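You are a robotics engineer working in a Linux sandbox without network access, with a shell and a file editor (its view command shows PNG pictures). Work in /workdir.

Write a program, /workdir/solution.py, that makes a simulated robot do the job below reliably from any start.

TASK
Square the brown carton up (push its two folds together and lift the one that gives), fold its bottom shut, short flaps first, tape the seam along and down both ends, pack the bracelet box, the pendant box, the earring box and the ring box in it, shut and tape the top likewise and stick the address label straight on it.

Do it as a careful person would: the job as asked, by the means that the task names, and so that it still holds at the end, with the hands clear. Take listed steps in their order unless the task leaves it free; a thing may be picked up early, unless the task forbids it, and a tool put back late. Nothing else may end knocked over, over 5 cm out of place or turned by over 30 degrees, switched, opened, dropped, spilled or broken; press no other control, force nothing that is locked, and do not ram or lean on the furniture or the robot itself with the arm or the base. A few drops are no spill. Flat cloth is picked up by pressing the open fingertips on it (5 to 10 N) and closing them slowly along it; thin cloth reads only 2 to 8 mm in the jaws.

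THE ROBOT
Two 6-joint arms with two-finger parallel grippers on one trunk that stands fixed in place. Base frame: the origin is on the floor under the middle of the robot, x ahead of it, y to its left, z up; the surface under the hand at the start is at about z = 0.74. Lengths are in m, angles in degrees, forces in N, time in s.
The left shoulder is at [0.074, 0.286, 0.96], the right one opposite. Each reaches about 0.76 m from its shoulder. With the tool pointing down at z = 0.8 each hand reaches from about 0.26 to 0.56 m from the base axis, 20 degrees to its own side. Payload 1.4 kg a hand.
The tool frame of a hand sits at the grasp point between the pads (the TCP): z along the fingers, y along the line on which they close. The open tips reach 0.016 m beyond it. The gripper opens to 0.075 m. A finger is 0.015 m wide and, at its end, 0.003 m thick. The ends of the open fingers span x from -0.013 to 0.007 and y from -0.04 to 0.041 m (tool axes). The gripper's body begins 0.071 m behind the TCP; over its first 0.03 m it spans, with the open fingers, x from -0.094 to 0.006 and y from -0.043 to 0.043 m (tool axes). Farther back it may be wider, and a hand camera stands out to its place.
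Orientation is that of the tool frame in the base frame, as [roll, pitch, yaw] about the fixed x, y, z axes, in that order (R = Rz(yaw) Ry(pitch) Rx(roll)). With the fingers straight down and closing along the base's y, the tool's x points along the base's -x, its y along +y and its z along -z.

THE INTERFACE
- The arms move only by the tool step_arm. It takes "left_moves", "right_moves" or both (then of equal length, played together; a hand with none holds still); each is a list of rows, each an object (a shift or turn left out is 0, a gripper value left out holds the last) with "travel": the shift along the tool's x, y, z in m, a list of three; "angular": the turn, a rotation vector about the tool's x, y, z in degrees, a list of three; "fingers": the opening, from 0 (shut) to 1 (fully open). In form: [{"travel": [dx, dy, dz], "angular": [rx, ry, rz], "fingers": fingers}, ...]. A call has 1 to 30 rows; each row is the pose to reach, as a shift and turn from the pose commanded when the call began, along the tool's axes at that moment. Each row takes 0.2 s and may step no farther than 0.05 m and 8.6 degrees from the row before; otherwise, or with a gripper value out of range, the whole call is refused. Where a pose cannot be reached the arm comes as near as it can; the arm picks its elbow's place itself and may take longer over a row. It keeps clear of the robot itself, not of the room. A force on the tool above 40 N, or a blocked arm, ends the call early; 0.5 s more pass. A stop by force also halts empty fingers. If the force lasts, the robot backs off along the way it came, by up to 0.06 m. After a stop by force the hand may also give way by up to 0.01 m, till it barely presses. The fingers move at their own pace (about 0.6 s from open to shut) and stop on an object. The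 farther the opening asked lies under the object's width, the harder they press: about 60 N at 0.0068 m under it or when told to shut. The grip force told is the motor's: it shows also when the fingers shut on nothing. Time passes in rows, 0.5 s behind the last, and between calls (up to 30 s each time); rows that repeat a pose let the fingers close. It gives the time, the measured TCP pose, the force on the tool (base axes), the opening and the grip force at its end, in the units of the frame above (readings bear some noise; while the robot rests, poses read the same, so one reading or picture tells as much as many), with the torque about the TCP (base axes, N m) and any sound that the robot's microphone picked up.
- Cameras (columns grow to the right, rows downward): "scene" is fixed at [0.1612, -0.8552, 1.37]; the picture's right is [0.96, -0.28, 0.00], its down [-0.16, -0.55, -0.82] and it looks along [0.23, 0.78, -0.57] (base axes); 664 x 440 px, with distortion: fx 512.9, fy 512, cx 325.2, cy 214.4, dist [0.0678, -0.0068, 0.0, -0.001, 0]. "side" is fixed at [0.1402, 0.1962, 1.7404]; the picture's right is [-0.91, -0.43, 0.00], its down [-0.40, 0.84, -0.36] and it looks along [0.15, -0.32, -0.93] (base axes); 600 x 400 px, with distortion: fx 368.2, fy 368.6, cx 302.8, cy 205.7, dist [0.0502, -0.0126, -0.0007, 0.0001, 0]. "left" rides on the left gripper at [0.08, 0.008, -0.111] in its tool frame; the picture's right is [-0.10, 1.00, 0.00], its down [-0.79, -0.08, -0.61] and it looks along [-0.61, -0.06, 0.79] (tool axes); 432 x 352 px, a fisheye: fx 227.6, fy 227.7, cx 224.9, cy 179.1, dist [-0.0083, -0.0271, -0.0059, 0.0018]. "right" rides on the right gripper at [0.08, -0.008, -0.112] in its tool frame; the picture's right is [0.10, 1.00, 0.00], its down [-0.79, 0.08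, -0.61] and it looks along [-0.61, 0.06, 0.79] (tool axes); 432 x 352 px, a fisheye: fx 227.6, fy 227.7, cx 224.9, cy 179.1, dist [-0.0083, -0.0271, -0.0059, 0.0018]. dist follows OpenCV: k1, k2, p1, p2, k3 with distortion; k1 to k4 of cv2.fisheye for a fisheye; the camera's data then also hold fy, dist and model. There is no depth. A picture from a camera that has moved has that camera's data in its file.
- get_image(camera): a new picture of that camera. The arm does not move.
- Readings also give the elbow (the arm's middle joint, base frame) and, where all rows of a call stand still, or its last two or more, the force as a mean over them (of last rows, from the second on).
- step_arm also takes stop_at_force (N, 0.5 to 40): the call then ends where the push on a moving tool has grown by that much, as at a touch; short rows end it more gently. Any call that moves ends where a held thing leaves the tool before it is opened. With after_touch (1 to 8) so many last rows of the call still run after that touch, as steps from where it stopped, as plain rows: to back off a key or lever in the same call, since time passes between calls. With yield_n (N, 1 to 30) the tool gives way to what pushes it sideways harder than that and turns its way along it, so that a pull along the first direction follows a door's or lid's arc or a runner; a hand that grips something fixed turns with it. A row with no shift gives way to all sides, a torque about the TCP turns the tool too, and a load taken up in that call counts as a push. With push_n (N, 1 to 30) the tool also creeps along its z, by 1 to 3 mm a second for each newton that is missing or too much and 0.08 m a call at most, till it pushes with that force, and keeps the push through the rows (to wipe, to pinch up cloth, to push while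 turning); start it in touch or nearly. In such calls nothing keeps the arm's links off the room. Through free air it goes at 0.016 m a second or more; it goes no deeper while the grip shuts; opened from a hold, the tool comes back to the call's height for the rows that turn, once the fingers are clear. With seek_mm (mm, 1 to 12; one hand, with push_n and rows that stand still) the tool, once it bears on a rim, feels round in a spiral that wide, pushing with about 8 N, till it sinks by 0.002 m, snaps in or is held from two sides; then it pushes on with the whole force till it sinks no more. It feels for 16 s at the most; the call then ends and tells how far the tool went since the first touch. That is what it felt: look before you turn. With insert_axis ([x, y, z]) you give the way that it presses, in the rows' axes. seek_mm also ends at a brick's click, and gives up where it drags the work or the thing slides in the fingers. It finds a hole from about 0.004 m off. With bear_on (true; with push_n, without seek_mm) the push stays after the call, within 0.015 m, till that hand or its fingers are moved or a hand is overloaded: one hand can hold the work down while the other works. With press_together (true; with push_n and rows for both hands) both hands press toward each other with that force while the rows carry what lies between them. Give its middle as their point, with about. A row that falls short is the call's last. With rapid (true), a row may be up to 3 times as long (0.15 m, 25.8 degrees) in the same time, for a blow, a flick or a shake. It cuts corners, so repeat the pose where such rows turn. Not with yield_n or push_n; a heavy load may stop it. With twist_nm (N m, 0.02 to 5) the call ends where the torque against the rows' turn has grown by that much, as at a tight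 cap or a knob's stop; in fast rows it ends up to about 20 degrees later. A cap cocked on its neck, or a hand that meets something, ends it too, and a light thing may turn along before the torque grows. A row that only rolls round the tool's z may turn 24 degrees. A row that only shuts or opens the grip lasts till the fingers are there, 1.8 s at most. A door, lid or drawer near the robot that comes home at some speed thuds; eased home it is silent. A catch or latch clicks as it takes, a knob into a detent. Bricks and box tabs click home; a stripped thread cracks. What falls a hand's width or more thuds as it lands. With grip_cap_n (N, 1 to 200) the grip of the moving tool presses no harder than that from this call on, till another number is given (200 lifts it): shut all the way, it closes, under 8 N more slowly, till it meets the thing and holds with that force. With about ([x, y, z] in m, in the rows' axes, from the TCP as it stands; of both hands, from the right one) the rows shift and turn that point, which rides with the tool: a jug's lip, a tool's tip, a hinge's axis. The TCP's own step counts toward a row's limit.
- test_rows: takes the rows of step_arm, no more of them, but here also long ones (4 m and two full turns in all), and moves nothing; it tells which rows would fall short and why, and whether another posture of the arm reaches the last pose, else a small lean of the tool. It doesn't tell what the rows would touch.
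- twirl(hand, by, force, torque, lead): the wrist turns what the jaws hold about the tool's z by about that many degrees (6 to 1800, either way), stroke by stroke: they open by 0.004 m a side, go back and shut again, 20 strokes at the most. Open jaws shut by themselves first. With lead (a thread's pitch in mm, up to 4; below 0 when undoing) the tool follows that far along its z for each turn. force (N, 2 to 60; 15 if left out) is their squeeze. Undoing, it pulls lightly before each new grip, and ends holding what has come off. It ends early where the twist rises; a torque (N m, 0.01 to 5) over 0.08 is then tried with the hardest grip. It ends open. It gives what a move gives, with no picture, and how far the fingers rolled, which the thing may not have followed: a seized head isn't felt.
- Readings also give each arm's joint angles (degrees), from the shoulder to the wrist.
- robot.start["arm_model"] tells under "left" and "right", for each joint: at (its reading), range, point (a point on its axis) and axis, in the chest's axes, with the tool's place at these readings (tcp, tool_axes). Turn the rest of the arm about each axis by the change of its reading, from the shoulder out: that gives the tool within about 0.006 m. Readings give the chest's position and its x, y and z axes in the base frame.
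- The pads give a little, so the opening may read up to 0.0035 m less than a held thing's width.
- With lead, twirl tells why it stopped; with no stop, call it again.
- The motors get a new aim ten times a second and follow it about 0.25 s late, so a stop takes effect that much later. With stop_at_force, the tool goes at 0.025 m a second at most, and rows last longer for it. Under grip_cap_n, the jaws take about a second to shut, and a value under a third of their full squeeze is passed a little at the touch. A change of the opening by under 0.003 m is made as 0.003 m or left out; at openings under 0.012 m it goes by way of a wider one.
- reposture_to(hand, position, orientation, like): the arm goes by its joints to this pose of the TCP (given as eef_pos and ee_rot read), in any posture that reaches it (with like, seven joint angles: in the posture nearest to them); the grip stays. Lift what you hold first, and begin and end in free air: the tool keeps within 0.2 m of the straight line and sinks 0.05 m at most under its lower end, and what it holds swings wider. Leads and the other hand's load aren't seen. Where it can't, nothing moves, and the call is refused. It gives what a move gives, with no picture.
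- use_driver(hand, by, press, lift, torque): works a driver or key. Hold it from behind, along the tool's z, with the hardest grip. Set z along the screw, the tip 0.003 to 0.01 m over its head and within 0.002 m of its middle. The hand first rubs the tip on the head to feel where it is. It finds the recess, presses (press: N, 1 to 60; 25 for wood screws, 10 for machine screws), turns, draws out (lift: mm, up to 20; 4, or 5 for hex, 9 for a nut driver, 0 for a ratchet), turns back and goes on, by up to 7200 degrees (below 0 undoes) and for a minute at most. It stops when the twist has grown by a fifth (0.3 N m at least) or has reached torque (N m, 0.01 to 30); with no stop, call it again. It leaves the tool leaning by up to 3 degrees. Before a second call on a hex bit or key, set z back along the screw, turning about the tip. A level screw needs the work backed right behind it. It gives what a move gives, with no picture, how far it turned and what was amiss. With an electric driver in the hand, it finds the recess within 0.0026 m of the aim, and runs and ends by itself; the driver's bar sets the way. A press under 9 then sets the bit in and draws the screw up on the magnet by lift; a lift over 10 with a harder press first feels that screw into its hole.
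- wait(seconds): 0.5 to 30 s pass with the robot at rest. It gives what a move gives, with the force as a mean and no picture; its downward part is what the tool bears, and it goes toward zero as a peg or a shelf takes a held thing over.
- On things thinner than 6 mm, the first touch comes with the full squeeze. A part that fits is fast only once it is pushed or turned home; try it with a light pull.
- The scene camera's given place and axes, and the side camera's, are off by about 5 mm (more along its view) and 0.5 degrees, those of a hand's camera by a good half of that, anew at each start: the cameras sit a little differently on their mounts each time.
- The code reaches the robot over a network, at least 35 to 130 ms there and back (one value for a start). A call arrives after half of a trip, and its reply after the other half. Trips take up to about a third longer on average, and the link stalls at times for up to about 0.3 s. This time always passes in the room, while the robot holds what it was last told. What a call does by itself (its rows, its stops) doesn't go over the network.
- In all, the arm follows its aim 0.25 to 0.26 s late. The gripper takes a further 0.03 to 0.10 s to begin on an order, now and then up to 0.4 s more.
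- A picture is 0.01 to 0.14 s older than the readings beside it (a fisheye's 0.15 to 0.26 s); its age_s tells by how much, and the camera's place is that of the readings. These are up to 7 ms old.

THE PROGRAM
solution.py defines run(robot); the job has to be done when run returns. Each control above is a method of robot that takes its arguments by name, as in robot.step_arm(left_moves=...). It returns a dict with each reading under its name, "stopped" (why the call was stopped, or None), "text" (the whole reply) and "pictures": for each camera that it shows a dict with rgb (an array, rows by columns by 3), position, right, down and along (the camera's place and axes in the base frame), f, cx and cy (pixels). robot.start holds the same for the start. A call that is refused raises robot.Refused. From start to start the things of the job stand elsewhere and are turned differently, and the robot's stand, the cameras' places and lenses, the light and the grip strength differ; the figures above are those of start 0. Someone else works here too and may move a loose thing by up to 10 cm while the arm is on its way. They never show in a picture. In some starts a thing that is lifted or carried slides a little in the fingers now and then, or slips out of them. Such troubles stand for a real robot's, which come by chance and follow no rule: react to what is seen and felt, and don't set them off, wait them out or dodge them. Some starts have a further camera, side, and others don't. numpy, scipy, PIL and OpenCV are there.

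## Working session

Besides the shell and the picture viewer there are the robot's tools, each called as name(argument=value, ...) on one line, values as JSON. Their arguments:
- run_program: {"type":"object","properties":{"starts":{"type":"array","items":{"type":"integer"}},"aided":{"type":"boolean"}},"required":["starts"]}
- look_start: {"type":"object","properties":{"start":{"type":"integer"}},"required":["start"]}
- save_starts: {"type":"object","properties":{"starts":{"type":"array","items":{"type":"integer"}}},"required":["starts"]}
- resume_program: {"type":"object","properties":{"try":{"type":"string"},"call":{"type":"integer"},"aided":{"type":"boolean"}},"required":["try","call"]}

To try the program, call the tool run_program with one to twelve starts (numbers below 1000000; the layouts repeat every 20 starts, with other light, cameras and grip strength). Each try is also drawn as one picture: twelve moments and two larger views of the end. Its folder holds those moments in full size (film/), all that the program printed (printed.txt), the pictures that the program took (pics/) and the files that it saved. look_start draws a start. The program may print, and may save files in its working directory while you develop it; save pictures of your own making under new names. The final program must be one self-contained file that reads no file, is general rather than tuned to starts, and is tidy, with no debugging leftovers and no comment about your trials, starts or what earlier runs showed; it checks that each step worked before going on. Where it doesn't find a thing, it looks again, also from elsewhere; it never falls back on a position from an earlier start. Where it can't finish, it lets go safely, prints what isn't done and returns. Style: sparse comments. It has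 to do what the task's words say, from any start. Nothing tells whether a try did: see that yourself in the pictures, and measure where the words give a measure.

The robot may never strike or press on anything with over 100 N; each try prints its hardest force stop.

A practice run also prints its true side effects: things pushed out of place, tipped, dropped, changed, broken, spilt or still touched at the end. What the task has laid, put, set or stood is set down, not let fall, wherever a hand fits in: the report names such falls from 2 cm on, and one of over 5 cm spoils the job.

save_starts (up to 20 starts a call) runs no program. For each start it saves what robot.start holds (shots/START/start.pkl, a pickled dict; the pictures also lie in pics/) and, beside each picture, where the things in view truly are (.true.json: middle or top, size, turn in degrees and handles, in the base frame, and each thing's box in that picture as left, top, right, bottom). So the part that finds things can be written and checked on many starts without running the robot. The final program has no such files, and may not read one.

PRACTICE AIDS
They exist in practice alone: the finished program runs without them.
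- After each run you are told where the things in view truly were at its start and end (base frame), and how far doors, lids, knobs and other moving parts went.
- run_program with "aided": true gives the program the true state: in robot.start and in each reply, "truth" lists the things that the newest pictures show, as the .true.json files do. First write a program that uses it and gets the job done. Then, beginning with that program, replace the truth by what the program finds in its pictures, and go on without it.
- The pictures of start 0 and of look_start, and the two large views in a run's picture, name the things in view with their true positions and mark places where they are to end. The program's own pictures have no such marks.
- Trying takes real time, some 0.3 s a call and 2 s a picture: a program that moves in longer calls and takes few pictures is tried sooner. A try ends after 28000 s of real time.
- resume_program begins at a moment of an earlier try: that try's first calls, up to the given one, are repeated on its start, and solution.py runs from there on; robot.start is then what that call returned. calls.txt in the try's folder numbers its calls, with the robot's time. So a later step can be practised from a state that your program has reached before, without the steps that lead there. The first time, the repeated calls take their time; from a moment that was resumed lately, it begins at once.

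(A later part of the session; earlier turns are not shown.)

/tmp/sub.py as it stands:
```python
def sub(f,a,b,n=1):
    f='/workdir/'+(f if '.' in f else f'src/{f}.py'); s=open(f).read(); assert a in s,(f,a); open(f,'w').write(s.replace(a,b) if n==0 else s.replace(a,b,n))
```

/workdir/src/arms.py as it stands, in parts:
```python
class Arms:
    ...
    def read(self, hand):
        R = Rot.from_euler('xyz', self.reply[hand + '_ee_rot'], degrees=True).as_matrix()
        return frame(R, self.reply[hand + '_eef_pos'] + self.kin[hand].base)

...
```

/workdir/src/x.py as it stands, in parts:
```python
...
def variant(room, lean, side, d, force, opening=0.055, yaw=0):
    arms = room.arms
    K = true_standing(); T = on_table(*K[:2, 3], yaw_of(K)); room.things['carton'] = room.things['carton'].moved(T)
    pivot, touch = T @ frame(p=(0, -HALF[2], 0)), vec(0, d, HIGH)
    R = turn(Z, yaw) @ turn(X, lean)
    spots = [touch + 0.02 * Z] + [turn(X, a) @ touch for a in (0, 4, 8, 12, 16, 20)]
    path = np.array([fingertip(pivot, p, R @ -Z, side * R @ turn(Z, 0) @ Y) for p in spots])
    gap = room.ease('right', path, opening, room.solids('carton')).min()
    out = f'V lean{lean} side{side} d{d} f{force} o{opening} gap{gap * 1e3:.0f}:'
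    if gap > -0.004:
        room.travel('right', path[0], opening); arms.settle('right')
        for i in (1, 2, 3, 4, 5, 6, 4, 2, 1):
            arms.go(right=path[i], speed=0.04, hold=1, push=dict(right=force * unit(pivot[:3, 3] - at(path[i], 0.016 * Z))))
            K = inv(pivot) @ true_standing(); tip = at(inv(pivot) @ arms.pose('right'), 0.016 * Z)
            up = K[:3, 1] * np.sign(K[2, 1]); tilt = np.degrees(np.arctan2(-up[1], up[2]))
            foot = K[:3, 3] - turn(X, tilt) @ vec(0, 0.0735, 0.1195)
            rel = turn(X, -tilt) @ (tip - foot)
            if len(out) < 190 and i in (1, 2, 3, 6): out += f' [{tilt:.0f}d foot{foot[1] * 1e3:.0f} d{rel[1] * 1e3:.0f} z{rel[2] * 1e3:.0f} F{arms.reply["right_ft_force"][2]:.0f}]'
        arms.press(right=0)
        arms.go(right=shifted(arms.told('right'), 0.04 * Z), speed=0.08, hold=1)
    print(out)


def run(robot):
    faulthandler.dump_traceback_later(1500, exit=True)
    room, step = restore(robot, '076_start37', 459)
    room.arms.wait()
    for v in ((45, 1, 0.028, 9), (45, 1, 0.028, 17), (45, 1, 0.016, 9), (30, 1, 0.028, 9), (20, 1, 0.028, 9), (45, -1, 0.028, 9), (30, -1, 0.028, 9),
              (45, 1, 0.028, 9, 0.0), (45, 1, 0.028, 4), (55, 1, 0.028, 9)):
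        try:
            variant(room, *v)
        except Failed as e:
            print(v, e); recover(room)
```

```bash
cd /workdir; cat src/folding.py src/taping.py
```

```text
FINE = skin(hand_shape(0.003), 0.008)
NEAR, RIGHT, FAR, LEFT = range(4)


def sprung(angle):
    """Where a flap comes to rest after it was held at an angle."""
    return 0.68 * (angle - 16.5)


def hinge(S, k, angle=0.0):
    """Frame of flap k of the mouth S: x along its crease, z along the flap."""
    R = turn(Z, 90 * k)
    return S @ frame(R @ turn(X, -angle), R @ (vec(0, -0.10175, -0.004) if k % 2 else vec(0, -0.07175, 0)))


def flap(S, k, angle=0.0):
    return solid(hinge(S, k, angle) @ frame(p=(0, 0, FLAP / 2)), (LONG, WIDE)[k % 2] - 0.005, BOARD, FLAP)


def wall(S, k):
    return solid(hinge(S, k) @ frame(p=(0, 0, -0.08)), (LONG, WIDE)[k % 2], BOARD, 0.16)


def edge_grip(s, lean, side):
    return tool((s, 0, FLAP - 0.014), turn(Y, lean) @ -Z, side * turn(Y, lean) @ X)


def pinch_flap(room, plan):
    arms = room.arms
    carton, paths = room.approach('carton', plan, 0.03)
    (hand, path), = paths.items()
    arms.go(**{hand: path[1]}, speed=0.1)
    arms.grip(hand, 0)
    require(arms.holds(hand, BOARD), 'the flap was missed')
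    return carton, hand, path


def bend(room, k):
    """Takes flap k by its edge and turns it inwards; a long flap is pressed down so that it gets past the short ones."""
    arms, most = room.arms, 52 if k % 2 else 80

    def plan(carton):
        S, folds, reach = carton.mouth, carton.folds, (LONG, WIDE)[k % 2] / 2 - 0.016
        grips = np.array([edge_grip(s, lean, side) for s in np.linspace(-reach, reach, 9) for lean in range(-90, 91, 10) for side in (1, -1)
                          if (abs(lean) <= 50 if k % 2 else abs(lean) >= 50 and s * np.sign(lean) == reach)])
        angles = np.r_[folds[k], np.linspace(folds[k], most, 7), sprung(most), sprung(most)]
        poses = np.array([hinge(S, k, a) for a in angles]) @ grips[:, None]
        poses[:, 0, :3, 3] += 0.05 * Z
        poses[:, -1, :3, 3] += 0.04 * hinge(S, k, sprung(most))[:3, 2] + 0.015 * Z - 0.03 * poses[:, -1, :3, 2]
        shut = carried(poses, FINE)
        beside = [flap(S, j, folds[j]) for j in range(4) if (j - k) % 2] + [wall(S, j) for j in range(4)]
        free = np.min([gap_to(shut[:, :7], beside).min((1, 2)), gap_to(shut, [flap(S, (k + 2) % 4, folds[k - 2])]).min((1, 2)) - 0.008,
                       gap_to(carried(hinge(S, k) @ grips, hand_skin(0.03, 0.049)), [flap(S, k)]).min(-1)], axis=0)
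        return easiest(room, poses, 1.5 * free, 'fold a flap')

    carton, hand, path = pinch_flap(room, plan)
    heavy = k % 2 == 0 and min(carton.folds[1::2]) < 84
    for T, force in zip(path[2:8], (6, 18, 18, 12, 6, 6) if heavy else [6] * 6):
        arms.go(**{hand: T}, speed=0.05, spin=15, hold=7 if force == 18 else 1, push={hand: -force * Z})
    folded = close(arms.pose(hand), path[7], 0.015, 10)
    arms.go(**{hand: path[8]}, speed=0.05, spin=20, push={hand: 0 * Z})
    arms.grip(hand, 0.03)
    arms.go(**{hand: path[9]}, speed=0.1)
    require(folded, 'the flap does not fold')
    room.things['carton'] = carton.folded({k: sprung(most) - 5 * (k % 2 == 0)})


def push_plan(room, carton, hand, k, most):
    """Poses in which two fingertips, coming down outside a short flap, push it over."""
    S, start = carton.mouth, min(carton.folds[k], 70)
    styles = [(first, last, aside) for first in (5, 15, 25, 35) for last in (38, 44) for aside in (-16, -8, 0, 8, 16)]
    paths = []
    for first, last, aside in styles:
        path = []
        for angle in np.r_[start - 15, np.linspace(start, most, 8)]:
            lean = np.interp(angle, (20, 80, 110, 150), (first, last, last, 24))
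            R = hinge(S, k)[:3, :3] @ turn(Y, np.interp(angle, (20, 80), (aside, 0))) @ turn(X, lean)
            T, H = tool((0, 0, 0), R @ -Z, R @ -Y), hinge(S, k, angle)
            tips, touch = at(T, [(-0.006, 0, 0.016), (0.007, 0, 0.016)]), np.interp(angle, (25, 90), (0.056, 0.045))
            path.append(shifted(T, at(H, (0, -BOARD / 2, touch)) - tips[(tips @ H[:3, 1]).argmax()]))
        paths.append([shifted(path[0], 0.05 * Z)] + path)
    gaps = room.ease(hand, np.array(paths), 0.04, room.solids('carton') + [flap(S, NEAR), flap(S, FAR)]).min(1)
    return choose(paths, np.minimum(gaps, 0.012) + [first / 20000 - abs(aside) / 4000 for first, _, aside in styles], 'push the flaps in')


def fold_pair(room):
    """Pushes both short flaps far in at once, so that the carton stays between the hands and the flaps stay down."""
    arms, empty = room.arms, room.things['carton'].height == HIGH
    most = 162 if empty else 156
    carton, paths = room.approach('carton', lambda c: {h: push_plan(room, c, h, k, most) for h, k in zip(HANDS, (LEFT, RIGHT))}, 0.04)
    arms.go(**{h: p[1] for h, p in paths.items()}, speed=0.1, hold=1)
    arms.correct(*HANDS)
    for i in range(3, 10):
        arms.go(**{h: p[i] for h, p in paths.items()}, speed=0.04, hold=1)
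    arms.wait(15)
    folded = all(arms.pose(h)[2, 3] < p[7][2, 3] for h, p in paths.items())
    arms.go(**{h: p[8] for h, p in paths.items()}, speed=0.05)
    arms.go(**{h: [p[7], p[6], p[5], shifted(p[5], 0.05 * Z)] for h, p in paths.items()}, speed=0.08)
    room.things['carton'] = carton.folded(dict.fromkeys((LEFT, RIGHT), 88 if empty else 78))
    require(folded, 'the short flaps do not go in')


def slide(room, station):
    """Takes a long flap by its edge and slides the standing carton to a station."""
    arms = room.arms

    def plan(carton):
        S, folds, goal = carton.mouth, carton.folds, carton.moved(station).mouth
        grips = np.array([edge_grip(s, lean, side) for s in np.linspace(-0.08, 0.08, 5) for lean in range(-70, 71, 10) for side in (1, -1)])
        poses, free = [], []
        for k in (NEAR, FAR):
            card = [flap(S, j, folds[j]) for j in range(4) if j != k] + [wall(S, j) for j in range(4)]
            held = hinge(S, k, folds[k]) @ grips
            free.append(np.minimum(gap_to(carried(held, hand_skin(0.03, 0.049)), [flap(S, k, folds[k])]).min(-1),
                                   gap_to(carried(held, hand_skin(0.03)), card).min(-1)))
            poses.append(np.array([hinge(blend(S, goal, s), k, folds[k]) @ frame(p=Z * 0.05 * (i in (0, 6)))
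                                   for i, s in enumerate((0, 0, 0.25, 0.5, 0.75, 1, 1))]) @ grips[:, None])
        poses, free = np.concatenate(poses), np.concatenate(free)
        poses[:, (0, -1), :3, 3] += 0.025 * Z - 0.02 * poses[:, (0, -1), :3, 2]
        return easiest(room, poses, 2 * free * (free > 0.003), 'slide the carton')

    for _ in range(3):
        if close(room.things['carton'].T, station, 0.016, 7):
            return
        carton, hand, path = pinch_flap(room, plan)
        arms.go(**{hand: path[2:-1]}, speed=0.06, spin=20, hold=1)
        room.things['carton'] = carton.moved(station)
        arms.grip(hand, 0.03)
        arms.go(**{hand: path[-1]}, speed=0.1, hold=1)
        room.see('carton', hand)
    require(close(room.things['carton'].T, station, 0.025, 10), 'the carton does not slide to its place')
ROLLER = vec(0.141, -0.05, 0.029)
HANDLE = tool((-0.05, -0.018, 0.027), turn(Y, -18) @ -Z, X)


def gun_pose(S, x, z, tilt):
    """The gun's pose, with its roller at (x, z) of the mouth S and its length tilted from the way it goes."""
    R = turn(Y, tilt) @ np.column_stack([-X, -Z, -Y])
    return S @ frame(R, vec(x, 0, z) - R @ ROLLER)


def stroke_poses(S):
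    return np.array([gun_pose(S, *p) for p in ((0.135, -0.055, -65), (0.06, 0.014, -85), (0, 0.014, -102), (-0.05, 0.014, -118),
                                               (-0.09, 0.014, -132), (-0.116, -0.056, -137), (-0.17, -0.05, -115))])


def gun_room(room, poses):
    """Room for the right hand on its way down to the gun's handle, for poses of any leading shape."""
    poses = np.repeat(poses[..., None, :, :], 2, -3)
    poses[..., 0, :3, 3] -= 0.09 * poses[..., 0, :3, 2]
    return room.ease('right', poses, 0.06, room.solids('tape gun')).min(-1)


def take_gun(room, grip=HANDLE, lift=0.12):
    """Picks the gun up by its handle; the jaws turn it a little where the wrist cannot roll far enough."""

    def plan(gun):
        angles = np.arange(-16, 17, 4)
        poses = np.array([gun.T @ frame(turn(Z, a) @ grip[:3, :3], grip[:3, 3]) for a in angles])
        pose = choose(poses, np.minimum(gun_room(room, poses), 0.008) - np.abs(angles) / 5000, 'take the tape gun')
        return dict(right=[shifted(pose, -back * pose[:3, 2]) for back in (0.09, 0.02, 0)])

    arms = room.arms
    gun, paths = room.approach('tape gun', plan, 0.06)
    _, near, pose = paths['right']
    arms.go(right=near, speed=0.1, hold=1)
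    arms.settle('right')
    arms.go(right=pose, speed=0.04, hold=1)
    arms.grip('right', 0)
    require(arms.holds('right', 0.022), 'the tape gun was missed')
    room.attach('right', gun, grip)
    room.stations['tape gun'] = pose @ inv(grip)
    room.stations.setdefault('home', gun.T)
    arms.load['right'] = 6.5, at(inv(grip), (0.03, 0, 0.029))
    arms.go(right=shifted(pose, lift * Z), speed=0.08, hold=1)


def return_gun(room):
    arms, pose = room.arms, room.stations['tape gun'] @ room.held['right'][1]
    if arms.told('right')[2, 3] > pose[2, 3] + 0.03:
        room.travel('right', shifted(pose, 0.1 * Z), rate=25)
    arms.go(right=shifted(pose, 0.018 * Z), speed=0.07, spin=20, hold=1)
    arms.settle('right')
    arms.go(right=pose, speed=0.03, hold=1)
    room.detach('right')
    arms.press(right=0)
    arms.grip('right', 0.06)
    arms.go(right=shifted(pose, -0.09 * pose[:3, 2]), speed=0.1, hold=1)


def move_gun(room, goal):
    """Carries the gun low over the table, with the wrist the other way round than for taping."""
    for _ in range(3):
        gun = room.things['tape gun']
        if close(gun.T, goal, 0.02, 8):
            return
        grips = np.array([tool(HANDLE[:3, 3], turn(Y, -tilt) @ -Z, -X) for tilt in range(-10, 21, 5)])
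        gaps = np.minimum(gun_room(room, gun.T @ grips), gun_room(room, goal @ grips))
        free = gap_to(carried(grips, hand_skin(0.06, 0.02)), gun.moved(np.eye(4)).bulk()).min(-1)
        take_gun(room, choose(grips, np.minimum(gaps, free), 'move the tape gun'), 0.018)
        room.stations['tape gun'] = goal
        return_gun(room)
        room.see('tape gun', 'right')
    raise Failed('the tape gun does not come to its place')


def holster(room):
    """A place for the gun, near where it lies, that is out of the carton's way and where it is easy to take."""
    gun = room.things['tape gun']
    moves = block(np.arange(-0.06, 0.061, 0.02), np.arange(-0.24, 0.001, 0.02), range(0, 46, 5))
    places = np.array([on_table(*(vec(*gun.T[:2, 3], yaw_of(gun.T)) + m)) for m in moves])
    pts = carried(places, skin(gun.extent()))
    gaps = np.min([gun_room(room, places @ HANDLE), room.inside(pts).min(-1), np.full(len(moves), 0.02)], axis=0)
    border = min(-0.43, room.things['feeder'].T[1, 3] - 0.56)
    cost = np.linalg.norm(moves / (1, 1, 400), axis=1) / 50 + np.maximum(pts[..., 1].max(-1) - border, 0) / 10
    return places[np.argmax(gaps - cost)]


def straddle_plan(room, S):
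    """Room and poses for the left fingers on their way down astride the seam."""
    styles = ((35, -0.035), (41, -0.035), (41, -0.05), (47, -0.05))
    poses = np.array([[fingertip(S, (x, 0, z), turn(Y, -tilt) @ -Z, -X) for z in (0.095, 0.08, 0.04, 0.025, 0.002, 0.002)]
                      for tilt, x in styles])
    gaps = np.minimum(room.arms.solve('left', poses)[1].min(1) / 250, 0.016) - 0.001 * np.arange(len(styles))
    return gaps.max(), poses[gaps.argmax()]


def shut_long_flaps(room):
    """Brings the left fingers down astride both half-bent flaps, and holds them shut."""
    arms = room.arms
    carton, paths = room.approach('carton', lambda c: dict(left=straddle_plan(room, c.mouth)[1]), 0.075)
    path = paths['left']
    arms.go(left=path[1], hold=1)
    arms.settle('left')
    for T, opening, force in zip(path[2:], (0.075, 0.05, 0.03, 0.03), (0, 5, 10, 20)):
        arms.go(left=T, speed=0.05, hold=1, fingers=opening, push=dict(left=-force * Z))
    require(arms.pose('left')[2, 3] < path[-1][2, 3] + 0.014, 'the long flaps do not shut')
    room.things['carton'] = carton.folded(dict.fromkeys(range(4), 90))
    room.glimpse('carton', 'left')


def hold_aside(room, S):
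    """Moves the left hand to press on the far flap, clear of the gun's way."""
    arms = room.arms
    turns = [turn(Z, bearing) @ turn(Y, -lean) @ turn(Z, roll)
             for bearing in range(-90, -44, 15) for lean in (50, 60, 70, 80) for roll in range(-180, 180, 30)]
    poses = np.array([[fingertip(S, (x, 0.056, z), R @ -Z, R @ -X) for z in (0.03, 0.007)] for R in turns for x in (0, 0.025)])
    right = [s for T in stroke_poses(S)[1:-1] @ HANDLE for s in room.arm('right', arms.solve('right', T)[0], 0.022)]
    gaps = room.ease('left', poses, 0.0, room.solids('carton') + right, room.things['carton'].bulk(), 0.03).min(1)
    above, pose = choose(poses, gaps, 'hold the carton')
    arms.press(left=0)
    arms.go(left=shifted(arms.told('left'), 0.05 * Z), speed=0.08)
    room.travel('left', above, 0.0)
    arms.settle('left')
    arms.go(left=pose, speed=0.04, hold=1)
    arms.press(left=20)


class Stroke:
    """Guides the gun's roller in short steps round the mouth S, making up for what it lags."""

    def __init__(self, arms, S, grip):
        self.arms, self.S, self.grip, self.lead = arms, S, grip, np.zeros(3)

    def step(self, x, z, tilt, force, steered, speed=0.03, hold=0):
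        """Force (along, up) is pressed with; steered tells in which of the two the roller's place is corrected."""
        S, aside = self.S, 0.004
        gun = shifted(gun_pose(S, x, z, tilt), S[:3, :3] @ (self.lead + aside * Y))
        T, force = gun @ self.grip, S[:3, :3] @ vec(force[0], 0, force[1])
        self.arms.go(right=T, speed=speed, spin=20, hold=hold, push=dict(right=np.r_[force, np.cross(at(gun, ROLLER) - T[:3, 3], force)]))
        miss = vec(x, aside, z) - at(inv(S) @ self.arms.pose('right') @ inv(self.grip), ROLLER)
        self.lead = np.clip(self.lead + 0.45 * miss * (steered[0], 1, steered[1]), -0.025, 0.025)

    def stuck(self):
        """How often tape was heard to come off the roll since the last call, and whether it was heard to part."""
        sounds, self.arms.heard = ' '.join(self.arms.heard), []
        return sounds.count('rip'), 'snap' in sounds

    def up_the_wall(self):
        self.step(0.135, -0.055, -65, (0, 0), (0, 0), 0.06, 2)
        self.arms.settle('right')
        self.lead[:] = 0
        self.stuck()
        self.step(0.116, -0.055, -65, (-8, 0), (0, 0), hold=3)
        for z in (-0.045, -0.035, -0.025, -0.015, -0.007):
            self.step(0.116, z, -65, (-8, 0), (0, 0.6))
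        require(self.stuck()[0], 'the tape does not take')
        for x, z, tilt in ((0.116, -0.005, -65), (0.118, 0.017, -68), (0.1, 0.019, -72), (0.088, 0.015, -75)):
            self.step(x, z, tilt, (0, 0), (z > 0, z > 0))
        self.lead[2] = 0
        for x, force in ((0.087, 5), (0.085, 12), (0.078, 12), (0.069, 12), (0.06, 12)):
            self.step(x, 0.013, -85 + 300 * (x - 0.06), (0, -force), (1, 0), 0.02, 1)

    def along_the_top(self):
        for x in np.arange(0.05, -0.091, -0.01):
            self.step(x, 0.013, np.interp(x, (-0.09, 0.06), (-132, -85)), (0, -12), (1, 0))
        for x, z in ((-0.091, 0.013), (-0.105, 0.017), (-0.121, 0.011), (-0.121, -0.004), (-0.118, -0.014)):
            self.step(x, z, -135, (0, 0), (1, x < -0.1))
        rips, parted = self.stuck()
        return rips > 5 and not parted

    def down_and_cut(self):
        self.lead[0] = 0
        self.step(-0.116, -0.015, -136, (4, 0), (0, 1), 0.02, 1)
        for z in (-0.016, -0.024, -0.032, -0.04, -0.048, -0.056):
            self.step(-0.116, z, -137, (8, 0), (0, 1), 0.02, 1)
        rips, parted = self.stuck()
        for tilt in (-128, -120, -113):
            if not parted:
                self.step(-0.118, -0.056, tilt, (8, 0), (0, 1), 0.02)
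                parted = self.stuck()[1]
        for x, z in ((-0.12, -0.056), (-0.135, -0.056), (-0.15, -0.05), (-0.17, -0.03), (-0.18, 0)):
            self.step(x, z, -120, (0, 0), (0, 1))
        return rips > 0


def tape(room):
    arms = room.arms
    take_gun(room)
    room.travel('right', gun_pose(room.things['carton'].mouth, 0.16, -0.03, -68) @ HANDLE, rate=25)
    shut_long_flaps(room)
    require(arms.holds('right', 0.022), 'the tape gun has slipped')
    stroke = Stroke(arms, room.things['carton'].mouth, HANDLE)
    stroke.up_the_wall()
    hold_aside(room, stroke.S)
    whole = stroke.along_the_top() & stroke.down_and_cut()
    arms.press(left=0)
    arms.go(left=shifted(arms.told('left'), 0.04 * Z), speed=0.08)
    room.park(['left'])
    return_gun(room)
    room.park()
    require(whole, 'the tape has not stuck all the way')
    require(min(room.see('carton').folds[::2]) > 80, 'the flaps have not stayed shut')
```

```bash
cd /workdir; cat src/labelling.py src/job.py; cat dry.py; cat dall.sh mk.sh /tmp/sub.py
```

```text
def pinch(pitch, aside, side):
    """Tool pose, seen from the label's face, with one finger over and one under its free end."""
    return fingertip(np.eye(4), (-0.035, 0, 0), turn(Z, aside) @ turn(Y, pitch) @ X, side * turn(Z, aside) @ Y)


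def label_place(carton):
    """Lengthwise in the middle of the far long flap."""
    return carton.mouth @ frame(p=(0, 0.037, 0.002))


def peel(room):
    arms, styles = room.arms, [(aside, side) for aside in (-15, 0, -30, 15, 30, -45) for side in (1, -1)]
    way = [(-0.05, 0, 0.02), (0, 0, 0), (0, 0, 0.015), (0, 0, 0.04), (-0.01, 0, 0.07), (-0.03, 0, 0.1)]
    chosen = []

    def plan(label):
        room.things['feeder'] = Feeder('feeder', label.T)
        face, goal = label.T @ frame(p=label.height * Z), label_place(room.things['carton'])
        poses = np.array([[face @ shifted(pinch(15, *s), d) for d in way] for s in styles])
        laying = np.array([[goal @ shifted(pinch(30, *s), d) for d in ((0, 0, 0.09), (0, 0, 0.006), (-0.07, 0, 0.06))] for s in styles])
        gaps = np.minimum(room.ease('left', poses, 0.03, room.solids('label')).min(1), 0.008)
        gaps = np.minimum(gaps, room.ease('left', laying, 0.012, room.solids('label', 'carton')).min(1))
        chosen[:] = choose(styles, gaps, 'take the label')
        return dict(left=poses[styles.index(tuple(chosen))])

    room.see('label')
    _, paths = room.approach('label', plan, 0.03)
    path = paths['left']
    arms.go(left=path[1], speed=0.04, hold=1)
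    arms.settle('left')
    arms.grip('left', 0)
    for T in path[2:]:
        arms.go(left=T, speed=0.04, hold=1)
    ahead = at(arms.pose('left') @ inv(pinch(25, *chosen)), block((-0.01, 0.005, 0.02), (-0.015, 0, 0.015), (0,)))
    require(tint_at(room.pictures('left'), 'label', ahead) > 0.25, 'the label has not come off')
    room.attach('left', Label(np.eye(4), 0.001), pinch(30, *chosen))


def stick(room):
    """Lays the label on the carton, holds it with the right hand while the left lets go, and dabs it down."""
    arms, grip = room.arms, room.held['left'][1]
    carton, _ = room.approach('carton', lambda c: dict(left=[shifted(label_place(c) @ grip, 0.09 * Z)]), None)
    place = label_place(carton)
    dab = lambda x, z: fingertip(place, (x, 0, z), (-0.3, 0.5, -1), (0.6, -1, 0))
    for z in (0.05, 0.03, 0.015, 0.006):
        arms.go(left=shifted(place @ grip, z * Z), speed=0.03, hold=1)
        if z > 0.04:
            arms.settle('left')
    room.travel('right', dab(0.03, 0.05), 0.0)
    arms.settle('right')
    arms.go(right=dab(0.03, 0.002), speed=0.04, hold=1)
    arms.press(right=8)
    arms.grip('left', 0.012)
    room.detach('left')
    room.things['label'] = Label(carton.T @ inv(carton.mouth) @ place @ frame(p=-0.002 * Z), carton.height + 0.003)
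    arms.go(left=place @ shifted(grip, vec(-0.04, 0, 0.012)), speed=0.03, hold=1)
    arms.go(left=place @ shifted(grip, vec(-0.07, 0, 0.06)), speed=0.08)
    room.park(['left'])
    for x in (0.005, -0.02, -0.04, None):
        arms.press(right=0)
        arms.go(right=shifted(arms.told('right'), 0.025 * Z), speed=0.06, hold=1)
        if x is not None:
            arms.go(right=[dab(x, 0.02), dab(x, 0.002)], speed=0.04, hold=1)
            arms.press(right=8)
    room.park()


def put_label(room):
    if 'left' not in room.held and room.things['label'].height == FEEDER:
        peel(room)
    if 'left' in room.held:
        stick(room)
    carton = room.see('carton')
    label = fit(room.things['label'], room.pictures(every=True), [])
    there = inv(carton.T) @ label.T
    require(label.colour > 0.3 and np.abs(there[:2, 3]).max() < 0.06, 'the label is not on the carton')
    require(abs(wrap(yaw_of(there), 180)) < 10, 'the label is not straight')
def plan_stations(room):
    """Chooses where the carton is to stand for folding, packing and taping."""
    fixed, foot = room.solids('carton', *BOXES), skin(Standing(np.eye(4), LOW).extent())
    moves = block(np.arange(-0.02, 0.081, 0.01), np.arange(-0.08, 0.121, 0.01), (0,))
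    cost = np.linalg.norm(moves, axis=1) / 12
    for name, x, y, yaw in (('folding', 0.39, -0.15, -90), ('packing', 0.4, -0.15, -65), ('taping', 0.4, -0.17, -40)):
        spots = np.array([shifted(on_table(x, y, yaw), d) for d in moves])
        pts = carried(spots, foot)
        gaps = np.minimum(room.inside(pts).min(-1), gap_to(pts, fixed).min(-1) - 0.025)
        if name == 'taping':
            lying = landing(np.eye(4))
            guns = spots[:, None] @ np.concatenate([stroke_poses(frame(p=height * Z)) for height in (HIGH, LOW)])
            gaps = np.min([gaps, gap_to(carried(spots @ lying.T, skin(lying.extent())), fixed).min(-1) - 0.015,
                           room.arms.solve('right', guns @ HANDLE)[1].min(-1) / 250,
                           gap_to(carried(guns, skin(room.things['tape gun'].extent())), room.things['feeder'].bulk()).min((1, 2))], axis=0)
            for i in np.argsort(cost - np.minimum(gaps, 0.012))[:60]:
                gaps[i] = min(gaps[i], tipping_plan(room, spots[i], fixed)[0], straddle_plan(room, shifted(spots[i], HIGH * Z))[0]) + 1
            gaps -= 1
        room.stations[name] = choose(spots, np.minimum(gaps, 0.012) - cost + 0.01, 'stand the carton')


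def station_zone(room):
    """Blocks round the places that the carton takes up at and between its stations."""
    folding, packing, taping = (room.stations[name] for name in ('folding', 'packing', 'taping'))
    stands = [folding, packing, taping, blend(folding, taping, 0.5), blend(landing(taping).T, packing @ frame(turn(Z, 180)), 0.5)]
    return [solid(T, 0.228, 0.178, 0.3) for T in stands] + landing(taping).bulk()


def back_off(room, hand):
    """Stops pressing, opens a hand that carries nothing, and draws it away from whatever it touches."""
    arms = room.arms
    arms.press(**{hand: 0})
    if hand not in room.held:
        arms.grip(hand, min(arms.width(hand) + 0.02, 0.075))
    T = arms.told(hand)
    ways = np.array([shifted(T, up * Z - back * T[:3, 2]) for up, back in ((0.07, 0), (0.05, 0.04), (0.02, 0.05), (0.03, 0), (0, 0.001))])
    gaps = room.ease(hand, ways, arms.width(hand), room.solids() + room.arm(other(hand)))
    arms.go(**{hand: ways[np.argmax(np.where(arms.solve(hand, ways)[1] > 0, gaps, -1))]}, speed=0.06, hold=1)


def recover(room):
    """Frees the hands after a step has gone wrong, and sets down what they carry, but for the label."""
    arms = room.arms
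    for hand, (thing, _) in list(room.held.items()):
        if thing.name != 'label' and arms.width(hand) < 0.012:
            room.detach(hand)
    for hand in HANDS:
        for action in (lambda: back_off(room, hand), lambda: arms.resync(hand)):
            with suppress(Failed, arms.robot.Refused):
                action()
    for hand, (thing, grip) in list(room.held.items()):
        if thing.name == 'tape gun':
            room.park(['left'])
            return_gun(room)
        elif thing.name in BOXES:
            places = free_places(room, thing, station_zone(room))[0]
            places = np.concatenate([places, places @ frame(turn(Z, 180))])
            put(room, hand, choose(places, reachable(room, hand, places @ grip, thing), f'put the {thing.name} down'))
    room.park()


def attempt(room, step, *arguments, tries=3):
    for left in reversed(range(tries)):
        try:
            return step(room, *arguments)
        except (Failed, room.arms.robot.Refused) as trouble:
            print(f'{step.__name__}: {trouble}')
            with suppress(Failed, room.arms.robot.Refused):
                recover(room)
            if not left:
                raise Failed(trouble)


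def fold_shut(room):
    attempt(room, slide, room.stations['folding'])
    for k in (RIGHT, LEFT):
        attempt(room, bend, k)
    attempt(room, fold_pair)
    attempt(room, slide, room.stations['folding'])
    for k in (FAR, NEAR):
        attempt(room, bend, k)
    attempt(room, slide, room.stations['taping'])


def prepare(room):
    attempt(room, take_stock)
    attempt(room, move_gun, holster(room))
    plan_stations(room)


def square_up(room):
    attempt(room, square)
    attempt(room, stand_up, room.stations['packing'], False)


def turn_over(room):
    attempt(room, tip_over)
    attempt(room, stand_up, room.stations['packing'], True)


def tidy_up(room):
    attempt(room, move_gun, room.stations['home'])
    room.park()


STEPS = [('find the things', prepare), ('square the carton up', square_up),
         ('fold the bottom shut', fold_shut), ('tape the bottom', lambda room: attempt(room, tape)),
         ('turn the carton over', turn_over),
         *[(f'pack the {name}', lambda room, name=name: attempt(room, pack, name, tries=4)) for name in BOXES],
         ('fold the top shut', fold_shut), ('tape the top', lambda room: attempt(room, tape)),
         ('stick the label on', lambda room: attempt(room, put_label)),
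         ('put the tape gun back', tidy_up)]


def run(robot):
    room = Bench(Arms(robot))
    for i, (_, step) in enumerate(STEPS):
        try:
            step(room)
        except Failed as trouble:
            print(f'Stopped, as {trouble}. Not done: ' + ', '.join(name for name, _ in STEPS[i:]) + '.')
            return
    print('The carton is packed, taped and labelled.')
import pickle, sys, time, builtins, traceback, faulthandler, os
os.environ['OMP_NUM_THREADS']=os.environ['OPENBLAS_NUM_THREADS']='1'
faulthandler.dump_traceback_later(560, exit=True)
for _p in open('/workdir/PARTS').read().split(): exec(compile(open(f'/workdir/src/{_p}.py').read(),f'/workdir/src/{_p}.py','exec'))
np.set_printoptions(precision=3,suppress=True,linewidth=200)
LAY=pickle.load(open('/workdir/layouts.pkl','rb'))
def start(i): return pickle.load(open(f'/workdir/shots/{i}/start.pkl','rb'))
def true_things(i):
    import glob,json
    T={}
    for f in glob.glob(f'/workdir/shots/{i}/pics/*.true.json'):
        for t in json.load(open(f))['things']: T[t['name']]=t
    return T
LOG=[]; V='-v' in sys.argv
def where():
    f=sys._getframe(2); names=[]
    while f:
        n=f.f_code.co_name
        if f.f_code.co_filename[13:-3] in ('boxes','squaring','turning','folding','taping','labelling','job') and n[0]!='<' and n not in('attempt','run'): names.append(n)
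        f=f.f_back
    return names[0] if names else '?'
class Dry(Arms):
    def __init__(s,r):
        s.w=dict.fromkeys(HANDS,0.075); s.t=0; s.q=None; super().__init__(r); s.q=dict(s.aim)
    def joints(s,h): return s.q[h] if s.q else Arms.joints(s,h)
    def width(s,h): return s.w[h]
    def holds(s,h,t): s.w[h]=t; return True
    def wait(s,t=0.5): s.t+=t
    def resync(s,h): pass
    def play(s,paths,fingers=None,push=None,**o):
        n=max(map(len,paths.values())); s.t+=0.2*n+0.6
        if fingers: s.w.update(fingers)
        for i in range(0,n):
            for h,p in paths.items(): s.aim[h]=s.q[h]=p[min(i,len(p)-1)]
            if i%3==0 or i==n-1:
                for h in paths:
                    own=[t.name for t in ROOM.things.values() if t.name=='carton']
                    g=ROOM.gaps(h,s.q[h][None],s.w[h],ROOM.arm(other(h)),behind=0.03)[0]
                    if g<-0.002: LOG.append(f'!{where()}:{h[0]}{g*1e3:.0f}')
_choose=choose
def choose(o,g,what):
    m=np.max(g) if len(g) else -1
    if V or m<0.004: LOG.append(f'[{what} {m*1e3:.0f}]')
    return _choose(o,g,what)
Bench.see=lambda s,n,*h,instead=(): s.things[n]
Bench.glimpse=lambda s,n,*h: True
Bench.seen_grip=lambda s,h: s.held[h][1]
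Bench.pictures=lambda s,*h,every=False: []
in_carton=lambda r,n: True
Stroke.stuck=lambda s:(9,False)
_tint_at=tint_at; tint_at=lambda v,n,p: 1.0 if p.ndim==2 else TABLEMAP
def fit(t,*a): t.colour=1; return t
for _n in ('relay','drag','move_gun'):
    def _w(f):
        def g(room,*a,**k):
            r=f(room,*a,**k); n=a[0] if f.__name__=='relay' else 'carton' if f.__name__=='drag' else 'tape gun'
            LOG.append(f"{n[:3]}>{room.things[n].T[0,3]*100:.0f},{room.things[n].T[1,3]*100:.0f},{yaw_of(room.things[n].T):.0f}"); return r
        return g
    globals()[_n]=_w(globals()[_n])
def load(i):
    global ROOM,TABLEMAP
    class R0: start=globals()['start'](i); Refused=KeyError
    ROOM=room=Bench(Dry(R0)); L=LAY[i]; TABLEMAP=L['table']; T=true_things(i)
    room.arms.swing(**room.parking); LOG.append(str([int(q[0]) for q in room.parking.values()]))
    room.things={'carton':Lying(L['carton'],2),'tape gun':Gun('tape gun',L['tape gun']),'label':Label(L['label'],FEEDER),'feeder':Feeder('feeder',L['label'])}
    for n,z in BOXES.items():
        t=T.get(n); room.things[n]=Box(n,on_table(*t['centre'][:2],t['yaw']+90*(t['size'][1]>t['size'][0])) if t else L[n],z)
    room.map_table([]); return room
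def top(room,zone=(),dots=(),text='',S=420):
    im=np.full((int(0.7*S),int(1.15*S),3),60,np.uint8)
    px=lambda p:np.round(np.stack([(0.48-p[...,1])*S,(0.78-p[...,0])*S],-1)).astype(np.int32)
    for p in GRID[room.inland>0]: cv2.circle(im,tuple(px(p).tolist()),3,(170,170,170),-1)
    for T,h in zone: cv2.polylines(im,[cv2.convexHull(px(at(inv(T),cuboid(2*h))))],True,(0,200,255),1)
    col={'carton':(60,110,170),'tape gun':(0,0,220),'feeder':(30,30,30),'label':(255,255,255),'bracelet box':(40,130,0),'pendant box':(160,40,20),'earring box':(220,240,250),'ring box':(60,20,130)}
    for n in col:
        if n in room.things:
            for e in room.things[n].extent(): cv2.fillConvexPoly(im,cv2.convexHull(px(at(room.things[n].T,e))),col[n])
    for p in dots: cv2.circle(im,tuple(px(p).tolist()),1,(255,0,255),-1)
    for y in (0.3,-0.3):
        cv2.circle(im,tuple(px(vec(0.06,y)).tolist()),int(0.475*S),(0,255,0),1)
    cv2.putText(im,text,(5,20),0,0.6,(255,255,255),2); return im
_fp=free_places; LAST=None
def free_places(room,box,zone=()):
    p,e=_fp(room,box,zone); global LAST; LAST=(box,zone,p,e); return p,e
def shot(room,i):
    box,zone,p,e=LAST or (room.things['carton'],(),np.zeros((0,4,4)),np.zeros(0))
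    im=top(room,zone,p[:,:3,3],f'{i} {box.name}',S=440)
    for q in p[e>0.008]: cv2.circle(im,(int((0.48-q[1,3])*440),int((0.78-q[0,3])*440)),3,(0,255,0),-1)
    cv2.imwrite(f'/tmp/fail_{i:02d}.png',im)
if __name__=='__main__':
  for i in [int(a) for a in sys.argv[1:] if a.isdigit()]:
    LOG.clear(); room=load(i); LAST=None; t0=time.time(); F=room.things['carton'].T
    print=lambda *a: LOG.append('<'+' '.join(map(str,a))+'>')
    try:
        take_stock=lambda r:None
        for name,step in STEPS: step(room)
    except Failed as e: LOG.append('FAILED '+name); shot(room,i)
    except Exception: LOG.append(traceback.format_exc()[-700:])
    out=[]
    for l in LOG:
        if l[0]=='!' and out and out[-1].split(':')[0]==l.split(':')[0]: out[-1]=max(out[-1],l,key=lambda s:int(s.split('-')[-1]))
        elif l not in out[-6:]: out.append(l)
    builtins.print(i,F[:2,3].round(2),f'sim {room.arms.t:.0f}s cpu {time.time()-t0:.0f}s',*out,flush=True)
#!/bin/bash
# dall.sh layouts... : dry run on two cores
cd /workdir; rm -f /tmp/fail_*.png; a=(); b=(); k=0
for i in "$@"; do if ((k%2)); then b+=($i); else a+=($i); fi; ((k++)); done
python3 dry.py ${a[@]} > /tmp/d1.txt 2>&1 & python3 dry.py ${b[@]} > /tmp/d2.txt 2>&1; wait
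cat /tmp/d1.txt /tmp/d2.txt | sed 's/\[ /[/g; s/  */ /g' | sort -n
#!/bin/bash
# mk.sh part... : concatenates src parts into solution.py
cd /workdir; : > solution.py
for p in "$@"; do cat src/$p.py >> solution.py; echo >> solution.py; done
python3 -m py_compile solution.py
def sub(f,a,b,n=1):
    f='/workdir/'+(f if '.' in f else f'src/{f}.py'); s=open(f).read(); assert a in s,(f,a); open(f,'w').write(s.replace(a,b) if n==0 else s.replace(a,b,n))
```

```bash
cd /workdir; python3 - <<'E'
exec(open('/tmp/sub.py').read())
s=open('src/x.py').read()
i=s.index('    for v in ((45'); j=s.index('        try:\n            variant')
s=s[:i]+'''    for v in ((30, -1, 0.028, 9), (20, -1, 0.028, 9), (10, -1, 0.028, 9), (37, -1, 0.028, 9), (45, -1, 0.028, 14), (25, -1, 0.035, 9), (25, -1, 0.028, 14), (45, -1, 0.028, 9), (25, -1, 0.018, 9)):
'''+s[j:]
s=s.replace("gap = room.ease","gap = room.ease").replace("for i in (1, 2, 3, 4, 5, 6, 4, 2, 1):","for i in (1, 2, 3, 4, 5, 6, 5, 4, 2, 1):")
s=s.replace("for a in (0, 4, 8, 12, 16, 20)]","for a in (0, 4, 8, 13, 19, 25)]")
s=s.replace("if len(out) < 190 and i in (1, 2, 3, 6)","if out.count('[') < 4 and i in (1, 3, 5, 6)")
open('src/x.py','w').write(s)
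E
./mk.sh $(cat PARTS) dev x; cat src/dev.py | head -150
```

```text
import builtins, faulthandler, glob, os, pickle, sys, time, traceback
np.set_printoptions(precision=3, suppress=True, linewidth=220)
_LOG = open('log.txt', 'a', buffering=1)
NOW = dict(t=0.0, truth={}, M=np.eye(4), room=None)
WALLS = ('front', 'right', 'back', 'left')
TRUE_NAMES = {'tape gun': 'red tape gun', 'label': 'address label'}
TASKS = set('''take_stock survey find_flat look_round take put relay clear stow pack drag make_room prise_open let_go overfold square stand_up
 tip_over pinch_flap bend fold_pair slide take_gun return_gun move_gun shut_long_flaps hold_aside up_the_wall along_the_top down_and_cut tape
 peel stick put_label back_off recover'''.split())


def log(*a):
    builtins.print(f"{NOW['t']:.0f}", *a, file=_LOG)


def print(*a):
    log('PRINT', *a)
    builtins.print(f"[{NOW['t']:.0f}]", *a)


def where():
    f = sys._getframe(1)
    while f and f.f_code.co_name not in TASKS:
        f = f.f_back
    return f.f_code.co_name if f else '?'


def mm(v):
    return '(' + ','.join(f'{1000 * x:.0f}' for x in v) + ')'


class Counted:
    def __init__(self, robot, start, calls=0):
        self._r, self.calls, self.start, self.Refused = robot, calls, start, robot.Refused

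    def __getattr__(self, name):
        f = getattr(self._r, name)

        def g(**kw):
            self.calls += 1
            r = f(**kw)
            NOW['t'] = r.get('time', NOW['t'])
            if r.get('truth'):
                fresh = {t['name'].replace('brown carton ', ''): t for t in r['truth']}
                NOW['truth'] = {**NOW['truth'], **fresh} if name == 'get_image' else fresh
            if name != 'get_image':
                odd = [l for l in r['text'].split('\n') if l.strip() and not l.startswith(('time', 'left_', 'right_', 'chest', 'left joints', 'right joints', 'truth', 'stops so far'))]
                if odd: log('   TEXT', self.calls, ' / '.join(odd)[:260])
            return r
        return g


def carton_truth():
    T = NOW['truth']
    skew = T['right wall']['now'] if 'right wall' in T else T['left wall']['now'] if 'left wall' in T else 180 - T['back wall']['now']
    f = {e: [T.get(f'{w} {e} flap', {}).get('now', np.nan) for w in WALLS] for e in ('bottom', 'top')}
    P = plates(skew, np.nan_to_num(f['bottom']), np.nan_to_num(f['top']))
    M = {f'{w} {part}': P[3 * k + j][0] for k, w in enumerate(WALLS) for j, part in enumerate(('wall', 'bottom flap', 'top flap'))}
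    M['brown carton'] = M['front wall']
    names = [n for n in M if n in T]
    assert len(names) > 2
    a, b = np.array([M[n][:3, 3] for n in names]), np.array([T[n]['centre'] for n in names])
    R = Rot.align_vectors(b - b.mean(0), a - a.mean(0))[0].as_matrix()
    F = frame(R, b.mean(0) - R @ a.mean(0))
    return F, skew, f


def carton_text():
    try:
        F, skew, f = carton_truth()
    except Exception:
        return ''
    K = NOW['M'] @ F @ frame(p=(0.07 * np.cos(np.radians(skew)), 0, 0.0035 + 0.07 * np.sin(np.radians(skew))))
    a = lambda v: ','.join('-' if np.isnan(x) else f'{x:.0f}' for x in v)
    return f"K{mm(K[:3, 3] - TABLE * Z)} yaw{yaw_of(K):.0f} up({a(np.degrees(np.arcsin(K[2, :2])))}) sk{skew:.0f} b[{a(f['bottom'])}] t[{a(f['top'])}]"


def error_of(thing):
    """Shift and turn from the belief to the truth, and a text."""
    try:
        if thing.name == 'carton':
            F, skew, f = carton_truth()
            F = NOW['M'] @ F
            c = at(F, (0.07 * np.cos(np.radians(skew)), 0, 0.0035 + 0.07 * np.sin(np.radians(skew))))
            mine = at(thing.T, (0.07 * np.cos(np.radians(thing.settings[0])) * isinstance(thing, Lying), 0, 0))
            if isinstance(thing, Lying) and skew < 75:
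                c, mine = F[:3, 3], thing.T[:3, 3]
            wrong = isinstance(thing, Lying) == (abs(F[2, 1]) > 0.7)
            return (c - mine) * (1, 1, 0), wrap(yaw_of(F) - yaw_of(thing.T), 180), ('POSTURE ' if wrong else '') + carton_text()
        t = NOW['truth'][TRUE_NAMES.get(thing.name, thing.name)]
        yaw = t['yaw'] + 90 * (t['size'][1] > t['size'][0]) + yaw_of(NOW['M'])
        return (at(NOW['M'], t['centre']) - thing.T[:3, 3]) * (1, 1, 0), wrap(yaw - yaw_of(thing.T), 90 if thing.name == 'ring box' else 180), f"z{t['centre'][2]} tilt{t['tilt']}"
    except Exception:
        return None


def thing_text(t):
    e = error_of(t)
    return (f"{t.name[:4]} {type(t).__name__[:2]}{mm(t.T[:2, 3])} {yaw_of(t.T):.0f} {t.settings.round().astype(int).tolist() or ''} "
            f"s{getattr(t, 'share', 0):.2f} c{getattr(t, 'colour', 0):.2f} d{1000 * getattr(t, 'doubt', 0):.1f}" + (f" ERR{mm(e[0][:2])} {e[1]:.1f} {e[2]}" if e else ''))


def slim(view):
    v = copy(view); v.rgb = v.colours = None; v.tints = {}
    return v.__dict__


def pack_thing(t):
    return type(t).__name__, t.__dict__


def unpack_thing(p):
    t = object.__new__(globals()[p[0]]); t.__dict__.update(p[1]); return t


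_look, _play, _choose, _fit, _see, _glimpse, _survey, _attempt, _seen_grip = (Arms.look, Arms.play, choose, fit, Bench.see, Bench.glimpse, survey, attempt, Bench.seen_grip)
FITS = open('fits.pkl', 'ab')


def look(self, camera):
    view = _look(self, camera); view.call = self.robot.calls
    return view


def play(self, paths, fingers=None, push=None, **o):
    try:
        _play(self, paths, fingers, push, **o)
    finally:
        log('  mv', self.robot.calls, where(), *[f"{h[0]}{mm(self.pose(h)[:3, 3] - TABLE * Z)} lag{mm(self.pose(h)[:3, 3] - self.told(h)[:3, 3])} {apart(self.pose(h), self.told(h))[1]:.1f}d "
             f"F{np.round(self.reply[h + '_ft_force']).astype(int).tolist()} w{1000 * self.width(h):.1f}".replace(', ', ',') for h in paths], carton_text())


def choose(options, gaps, what):
    m = np.max(gaps) if len(gaps) else -1
    if m < 0.004: log('TIGHT', what, f'{1000 * m:.0f}')
    return _choose(options, gaps, what)


def fit(thing, views, others, pivot=None):
    found = _fit(thing, views, others, pivot)
    pickle.dump((NOW['t'], where(), pack_thing(thing), [slim(v) for v in views], others, pivot, pack_thing(found), error_of(found), NOW['truth'], NOW['M']), FITS); FITS.flush()
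    log('    fit', ''.join(v.name[:2] for v in views)[:10], thing_text(found))
    return found


def rescue(self, name):
    e = error_of(self.things[name])
    if e and not e[2].startswith('POSTURE') and (np.linalg.norm(e[0]) > 0.015 or abs(e[1]) > 8):
        log('BAD', where(), thing_text(self.things[name]))
        T = self.things[name].T
```

resume_program(try="076_start37", call=459, aided=true)

```text
start 37: the program ran to its end; ended at 925 s after 124 calls; force stops 0; side effects: none; picture: runs/078_start37/film.png
truly, at the start (base frame, m): brown carton middle [0.468, -0.131, 0.742], turned -91.0 degrees; bracelet box middle [0.666, -0.05, 0.753], turned 44.0 degrees; brown carton inside top [0.426, -0.131, 0.813], turned -91.0 degrees; pendant box middle [0.543, 0.116, 0.755], turned 130.0 degrees; earring box middle [0.398, 0.126, 0.754], turned -22.0 degrees; ring box middle [0.356, 0.236, 0.759], turned -83.0 degrees; address label middle [0.639, 0.101, 0.815], turned -88.0 degrees; brown carton left bottom flap middle [0.389, -0.1, 0.748], turned to 0.0 degrees (shut 90.0, open 0.0); brown carton front bottom flap middle [0.384, -0.13, 0.742], turned to 0.0 degrees (shut 90.0, open 0.0); brown carton back bottom flap middle [0.382, -0.27, 0.751], turned to 0.0 degrees (shut 90.0, open 0.0); brown carton left wall middle [0.469, -0.101, 0.748], turned to 2.0 degrees (shut 90.0, open 0.0); care box middle [0.475, 0.455, 0.755], turned -90.0 degrees; brown carton back wall middle [0.466, -0.271, 0.751], turned to 178.0 degrees (shut 90.0, open 0.0); brown carton left top flap middle [0.549, -0.103, 0.748], turned to 0.0 degrees (shut 90.0, open 0.0); brown carton front top flap middle [0.552, -0.133, 0.742], turned to 0.0 degrees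 (shut 90.0, open 0.0); brown carton back top flap middle [0.55, -0.273, 0.751], turned to 0.0 degrees (shut 90.0, open 0.0)
truly, at the end (base frame, m): brown carton middle [0.462, -0.167, 0.742], turned -41.0 degrees; bracelet box middle [0.485, 0.22, 0.753], turned 59.0 degrees; brown carton inside top [0.434, -0.199, 0.813], turned -41.0 degrees; pendant box middle [0.543, 0.116, 0.755], turned 130.0 degrees; earring box middle [0.398, 0.126, 0.754], turned -22.0 degrees; ring box middle [0.356, 0.236, 0.759], turned -83.0 degrees; address label middle [0.639, 0.101, 0.815], turned -88.0 degrees; brown carton back wall middle [0.466, -0.172, 0.885], turned to 92.8 degrees (shut 90.0, open 0.0); brown carton back bottom flap middle [0.434, -0.208, 0.85], turned to 89.6 degrees (shut 90.0, open 0.0); brown carton right bottom flap middle [0.484, -0.247, 0.815], turned to 89.7 degrees (shut 90.0, open 0.0); brown carton back top flap middle [0.522, -0.109, 0.885], turned to 0.8 degrees (shut 90.0, open 0.0); brown carton left bottom flap middle [0.385, -0.159, 0.812], turned to 89.7 degrees (shut 90.0, open 0.0); brown carton front bottom flap middle [0.43, -0.203, 0.777], turned to 90.0 degrees (shut 90.0, open 0.0); brown carton left wall middle [0.388, -0.102, 0.814], turned to 87.2 degrees (shut 90.0, open 0.0); brown carton right wall middle [0.54, -0.237, 0.814], turned to 87.2 degrees (shut 90.0, open 0.0); brown carton left top flap middle [0.44, -0.042, 0.814], turned to -0.0 degrees (shut 90.0, open 0.0)
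truly, parts that move: brown carton left bottom flap turns from 90 (shut) to 0 (open) degrees: 0 at the start, 0 to 90 on the way, 89.7 at the end; brown carton front bottom flap turns from 90 (shut) to 0 (open) degrees: 0 at the start, 0 to 90.1 on the way, 90 at the end; brown carton back bottom flap turns from 90 (shut) to 0 (open) degrees: 0 at the start, 0 to 90.3 on the way, 89.6 at the end; brown carton left wall turns from 90 (shut) to 0 (open) degrees: 2 at the start, 2 to 87.3 on the way, 87.2 at the end; brown carton back wall turns from 90 (shut) to 0 (open) degrees: 178 at the start, 92.7 to 178 on the way, 92.8 at the end; brown carton left top flap turns from 90 (shut) to 0 (open) degrees: 0 at the start, 0 to 0 on the way, -0 at the end; brown carton front top flap turns from 90 (shut) to 0 (open) degrees: 0 at the start, -5.3 to 5.9 on the way, 4.1 at the end; brown carton back top flap turns from 90 (shut) to 0 (open) degrees: 0 at the start, 0 to 0.8 on the way, 0.8 at the end
[779] V lean30 side-1 d0.028 f9 o0.055 gap60: [0d foot6 d22 z170 F14] [4d foot-1 d23 z170 F7] [17d foot-1 d23 z168 F7] [24d foot-0 d23 z168 F7]
[796] V lean20 side-1 d0.028 f9 o0.055 gap60: [-0d foot0 d21 z169 F16] [4d foot-3 d21 z168 F6] [16d foot-3 d20 z167 F7] [21d foot-4 d20 z167 F6]
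[814] V lean10 side-1 d0.028 f9 o0.055 gap60: [0d foot-0 d21 z168 F15] [4d foot-4 d21 z167 F8] [14d foot-6 d20 z167 F8] [21d foot-5 d21 z168 F8]
[835] V lean37 side-1 d0.028 f9 o0.055 gap60: [0d foot7 d21 z170 F16] [4d foot-1 d20 z170 F7] [15d foot-1 d21 z170 F6] [22d foot-1 d22 z169 F6]
[852] V lean45 side-1 d0.028 f14 o0.055 gap60: [-0d foot2 d36 z171 F14] [-0d foot2 d6 z171 F9] [11d foot1 d7 z170 F9] [18d foot1 d7 z170 F9]
[870] V lean25 side-1 d0.035 f9 o0.055 gap60: [0d foot3 d28 z169 F16] [3d foot-3 d28 z169 F7] [15d foot-3 d27 z168 F7] [22d foot-3 d27 z167 F7]
[887] V lean25 side-1 d0.028 f14 o0.055 gap60: [-0d foot3 d20 z169 F19] [2d foot-6 d21 z168 F10] [14d foot-5 d20 z167 F11] [21d foot-5 d20 z167 F9]
[907] V lean45 side-1 d0.028 f9 o0.055 gap60: [-90d foot-46 d10 z56 F4] [-90d foot-46 d4 z35 F-1] [-90d foot-46 d0 z8 F0] [-90d foot-46 d0 z-7 F0]
[925] V lean25 side-1 d0.018 f9 o0.055 gap60: [-90d foot-46 d3 z49 F4] [-90d foot-46 d-1 z29 F0] [-90d foot-46 d-2 z4 F0] [-90d foot-46 d1 z-10 F0]
```

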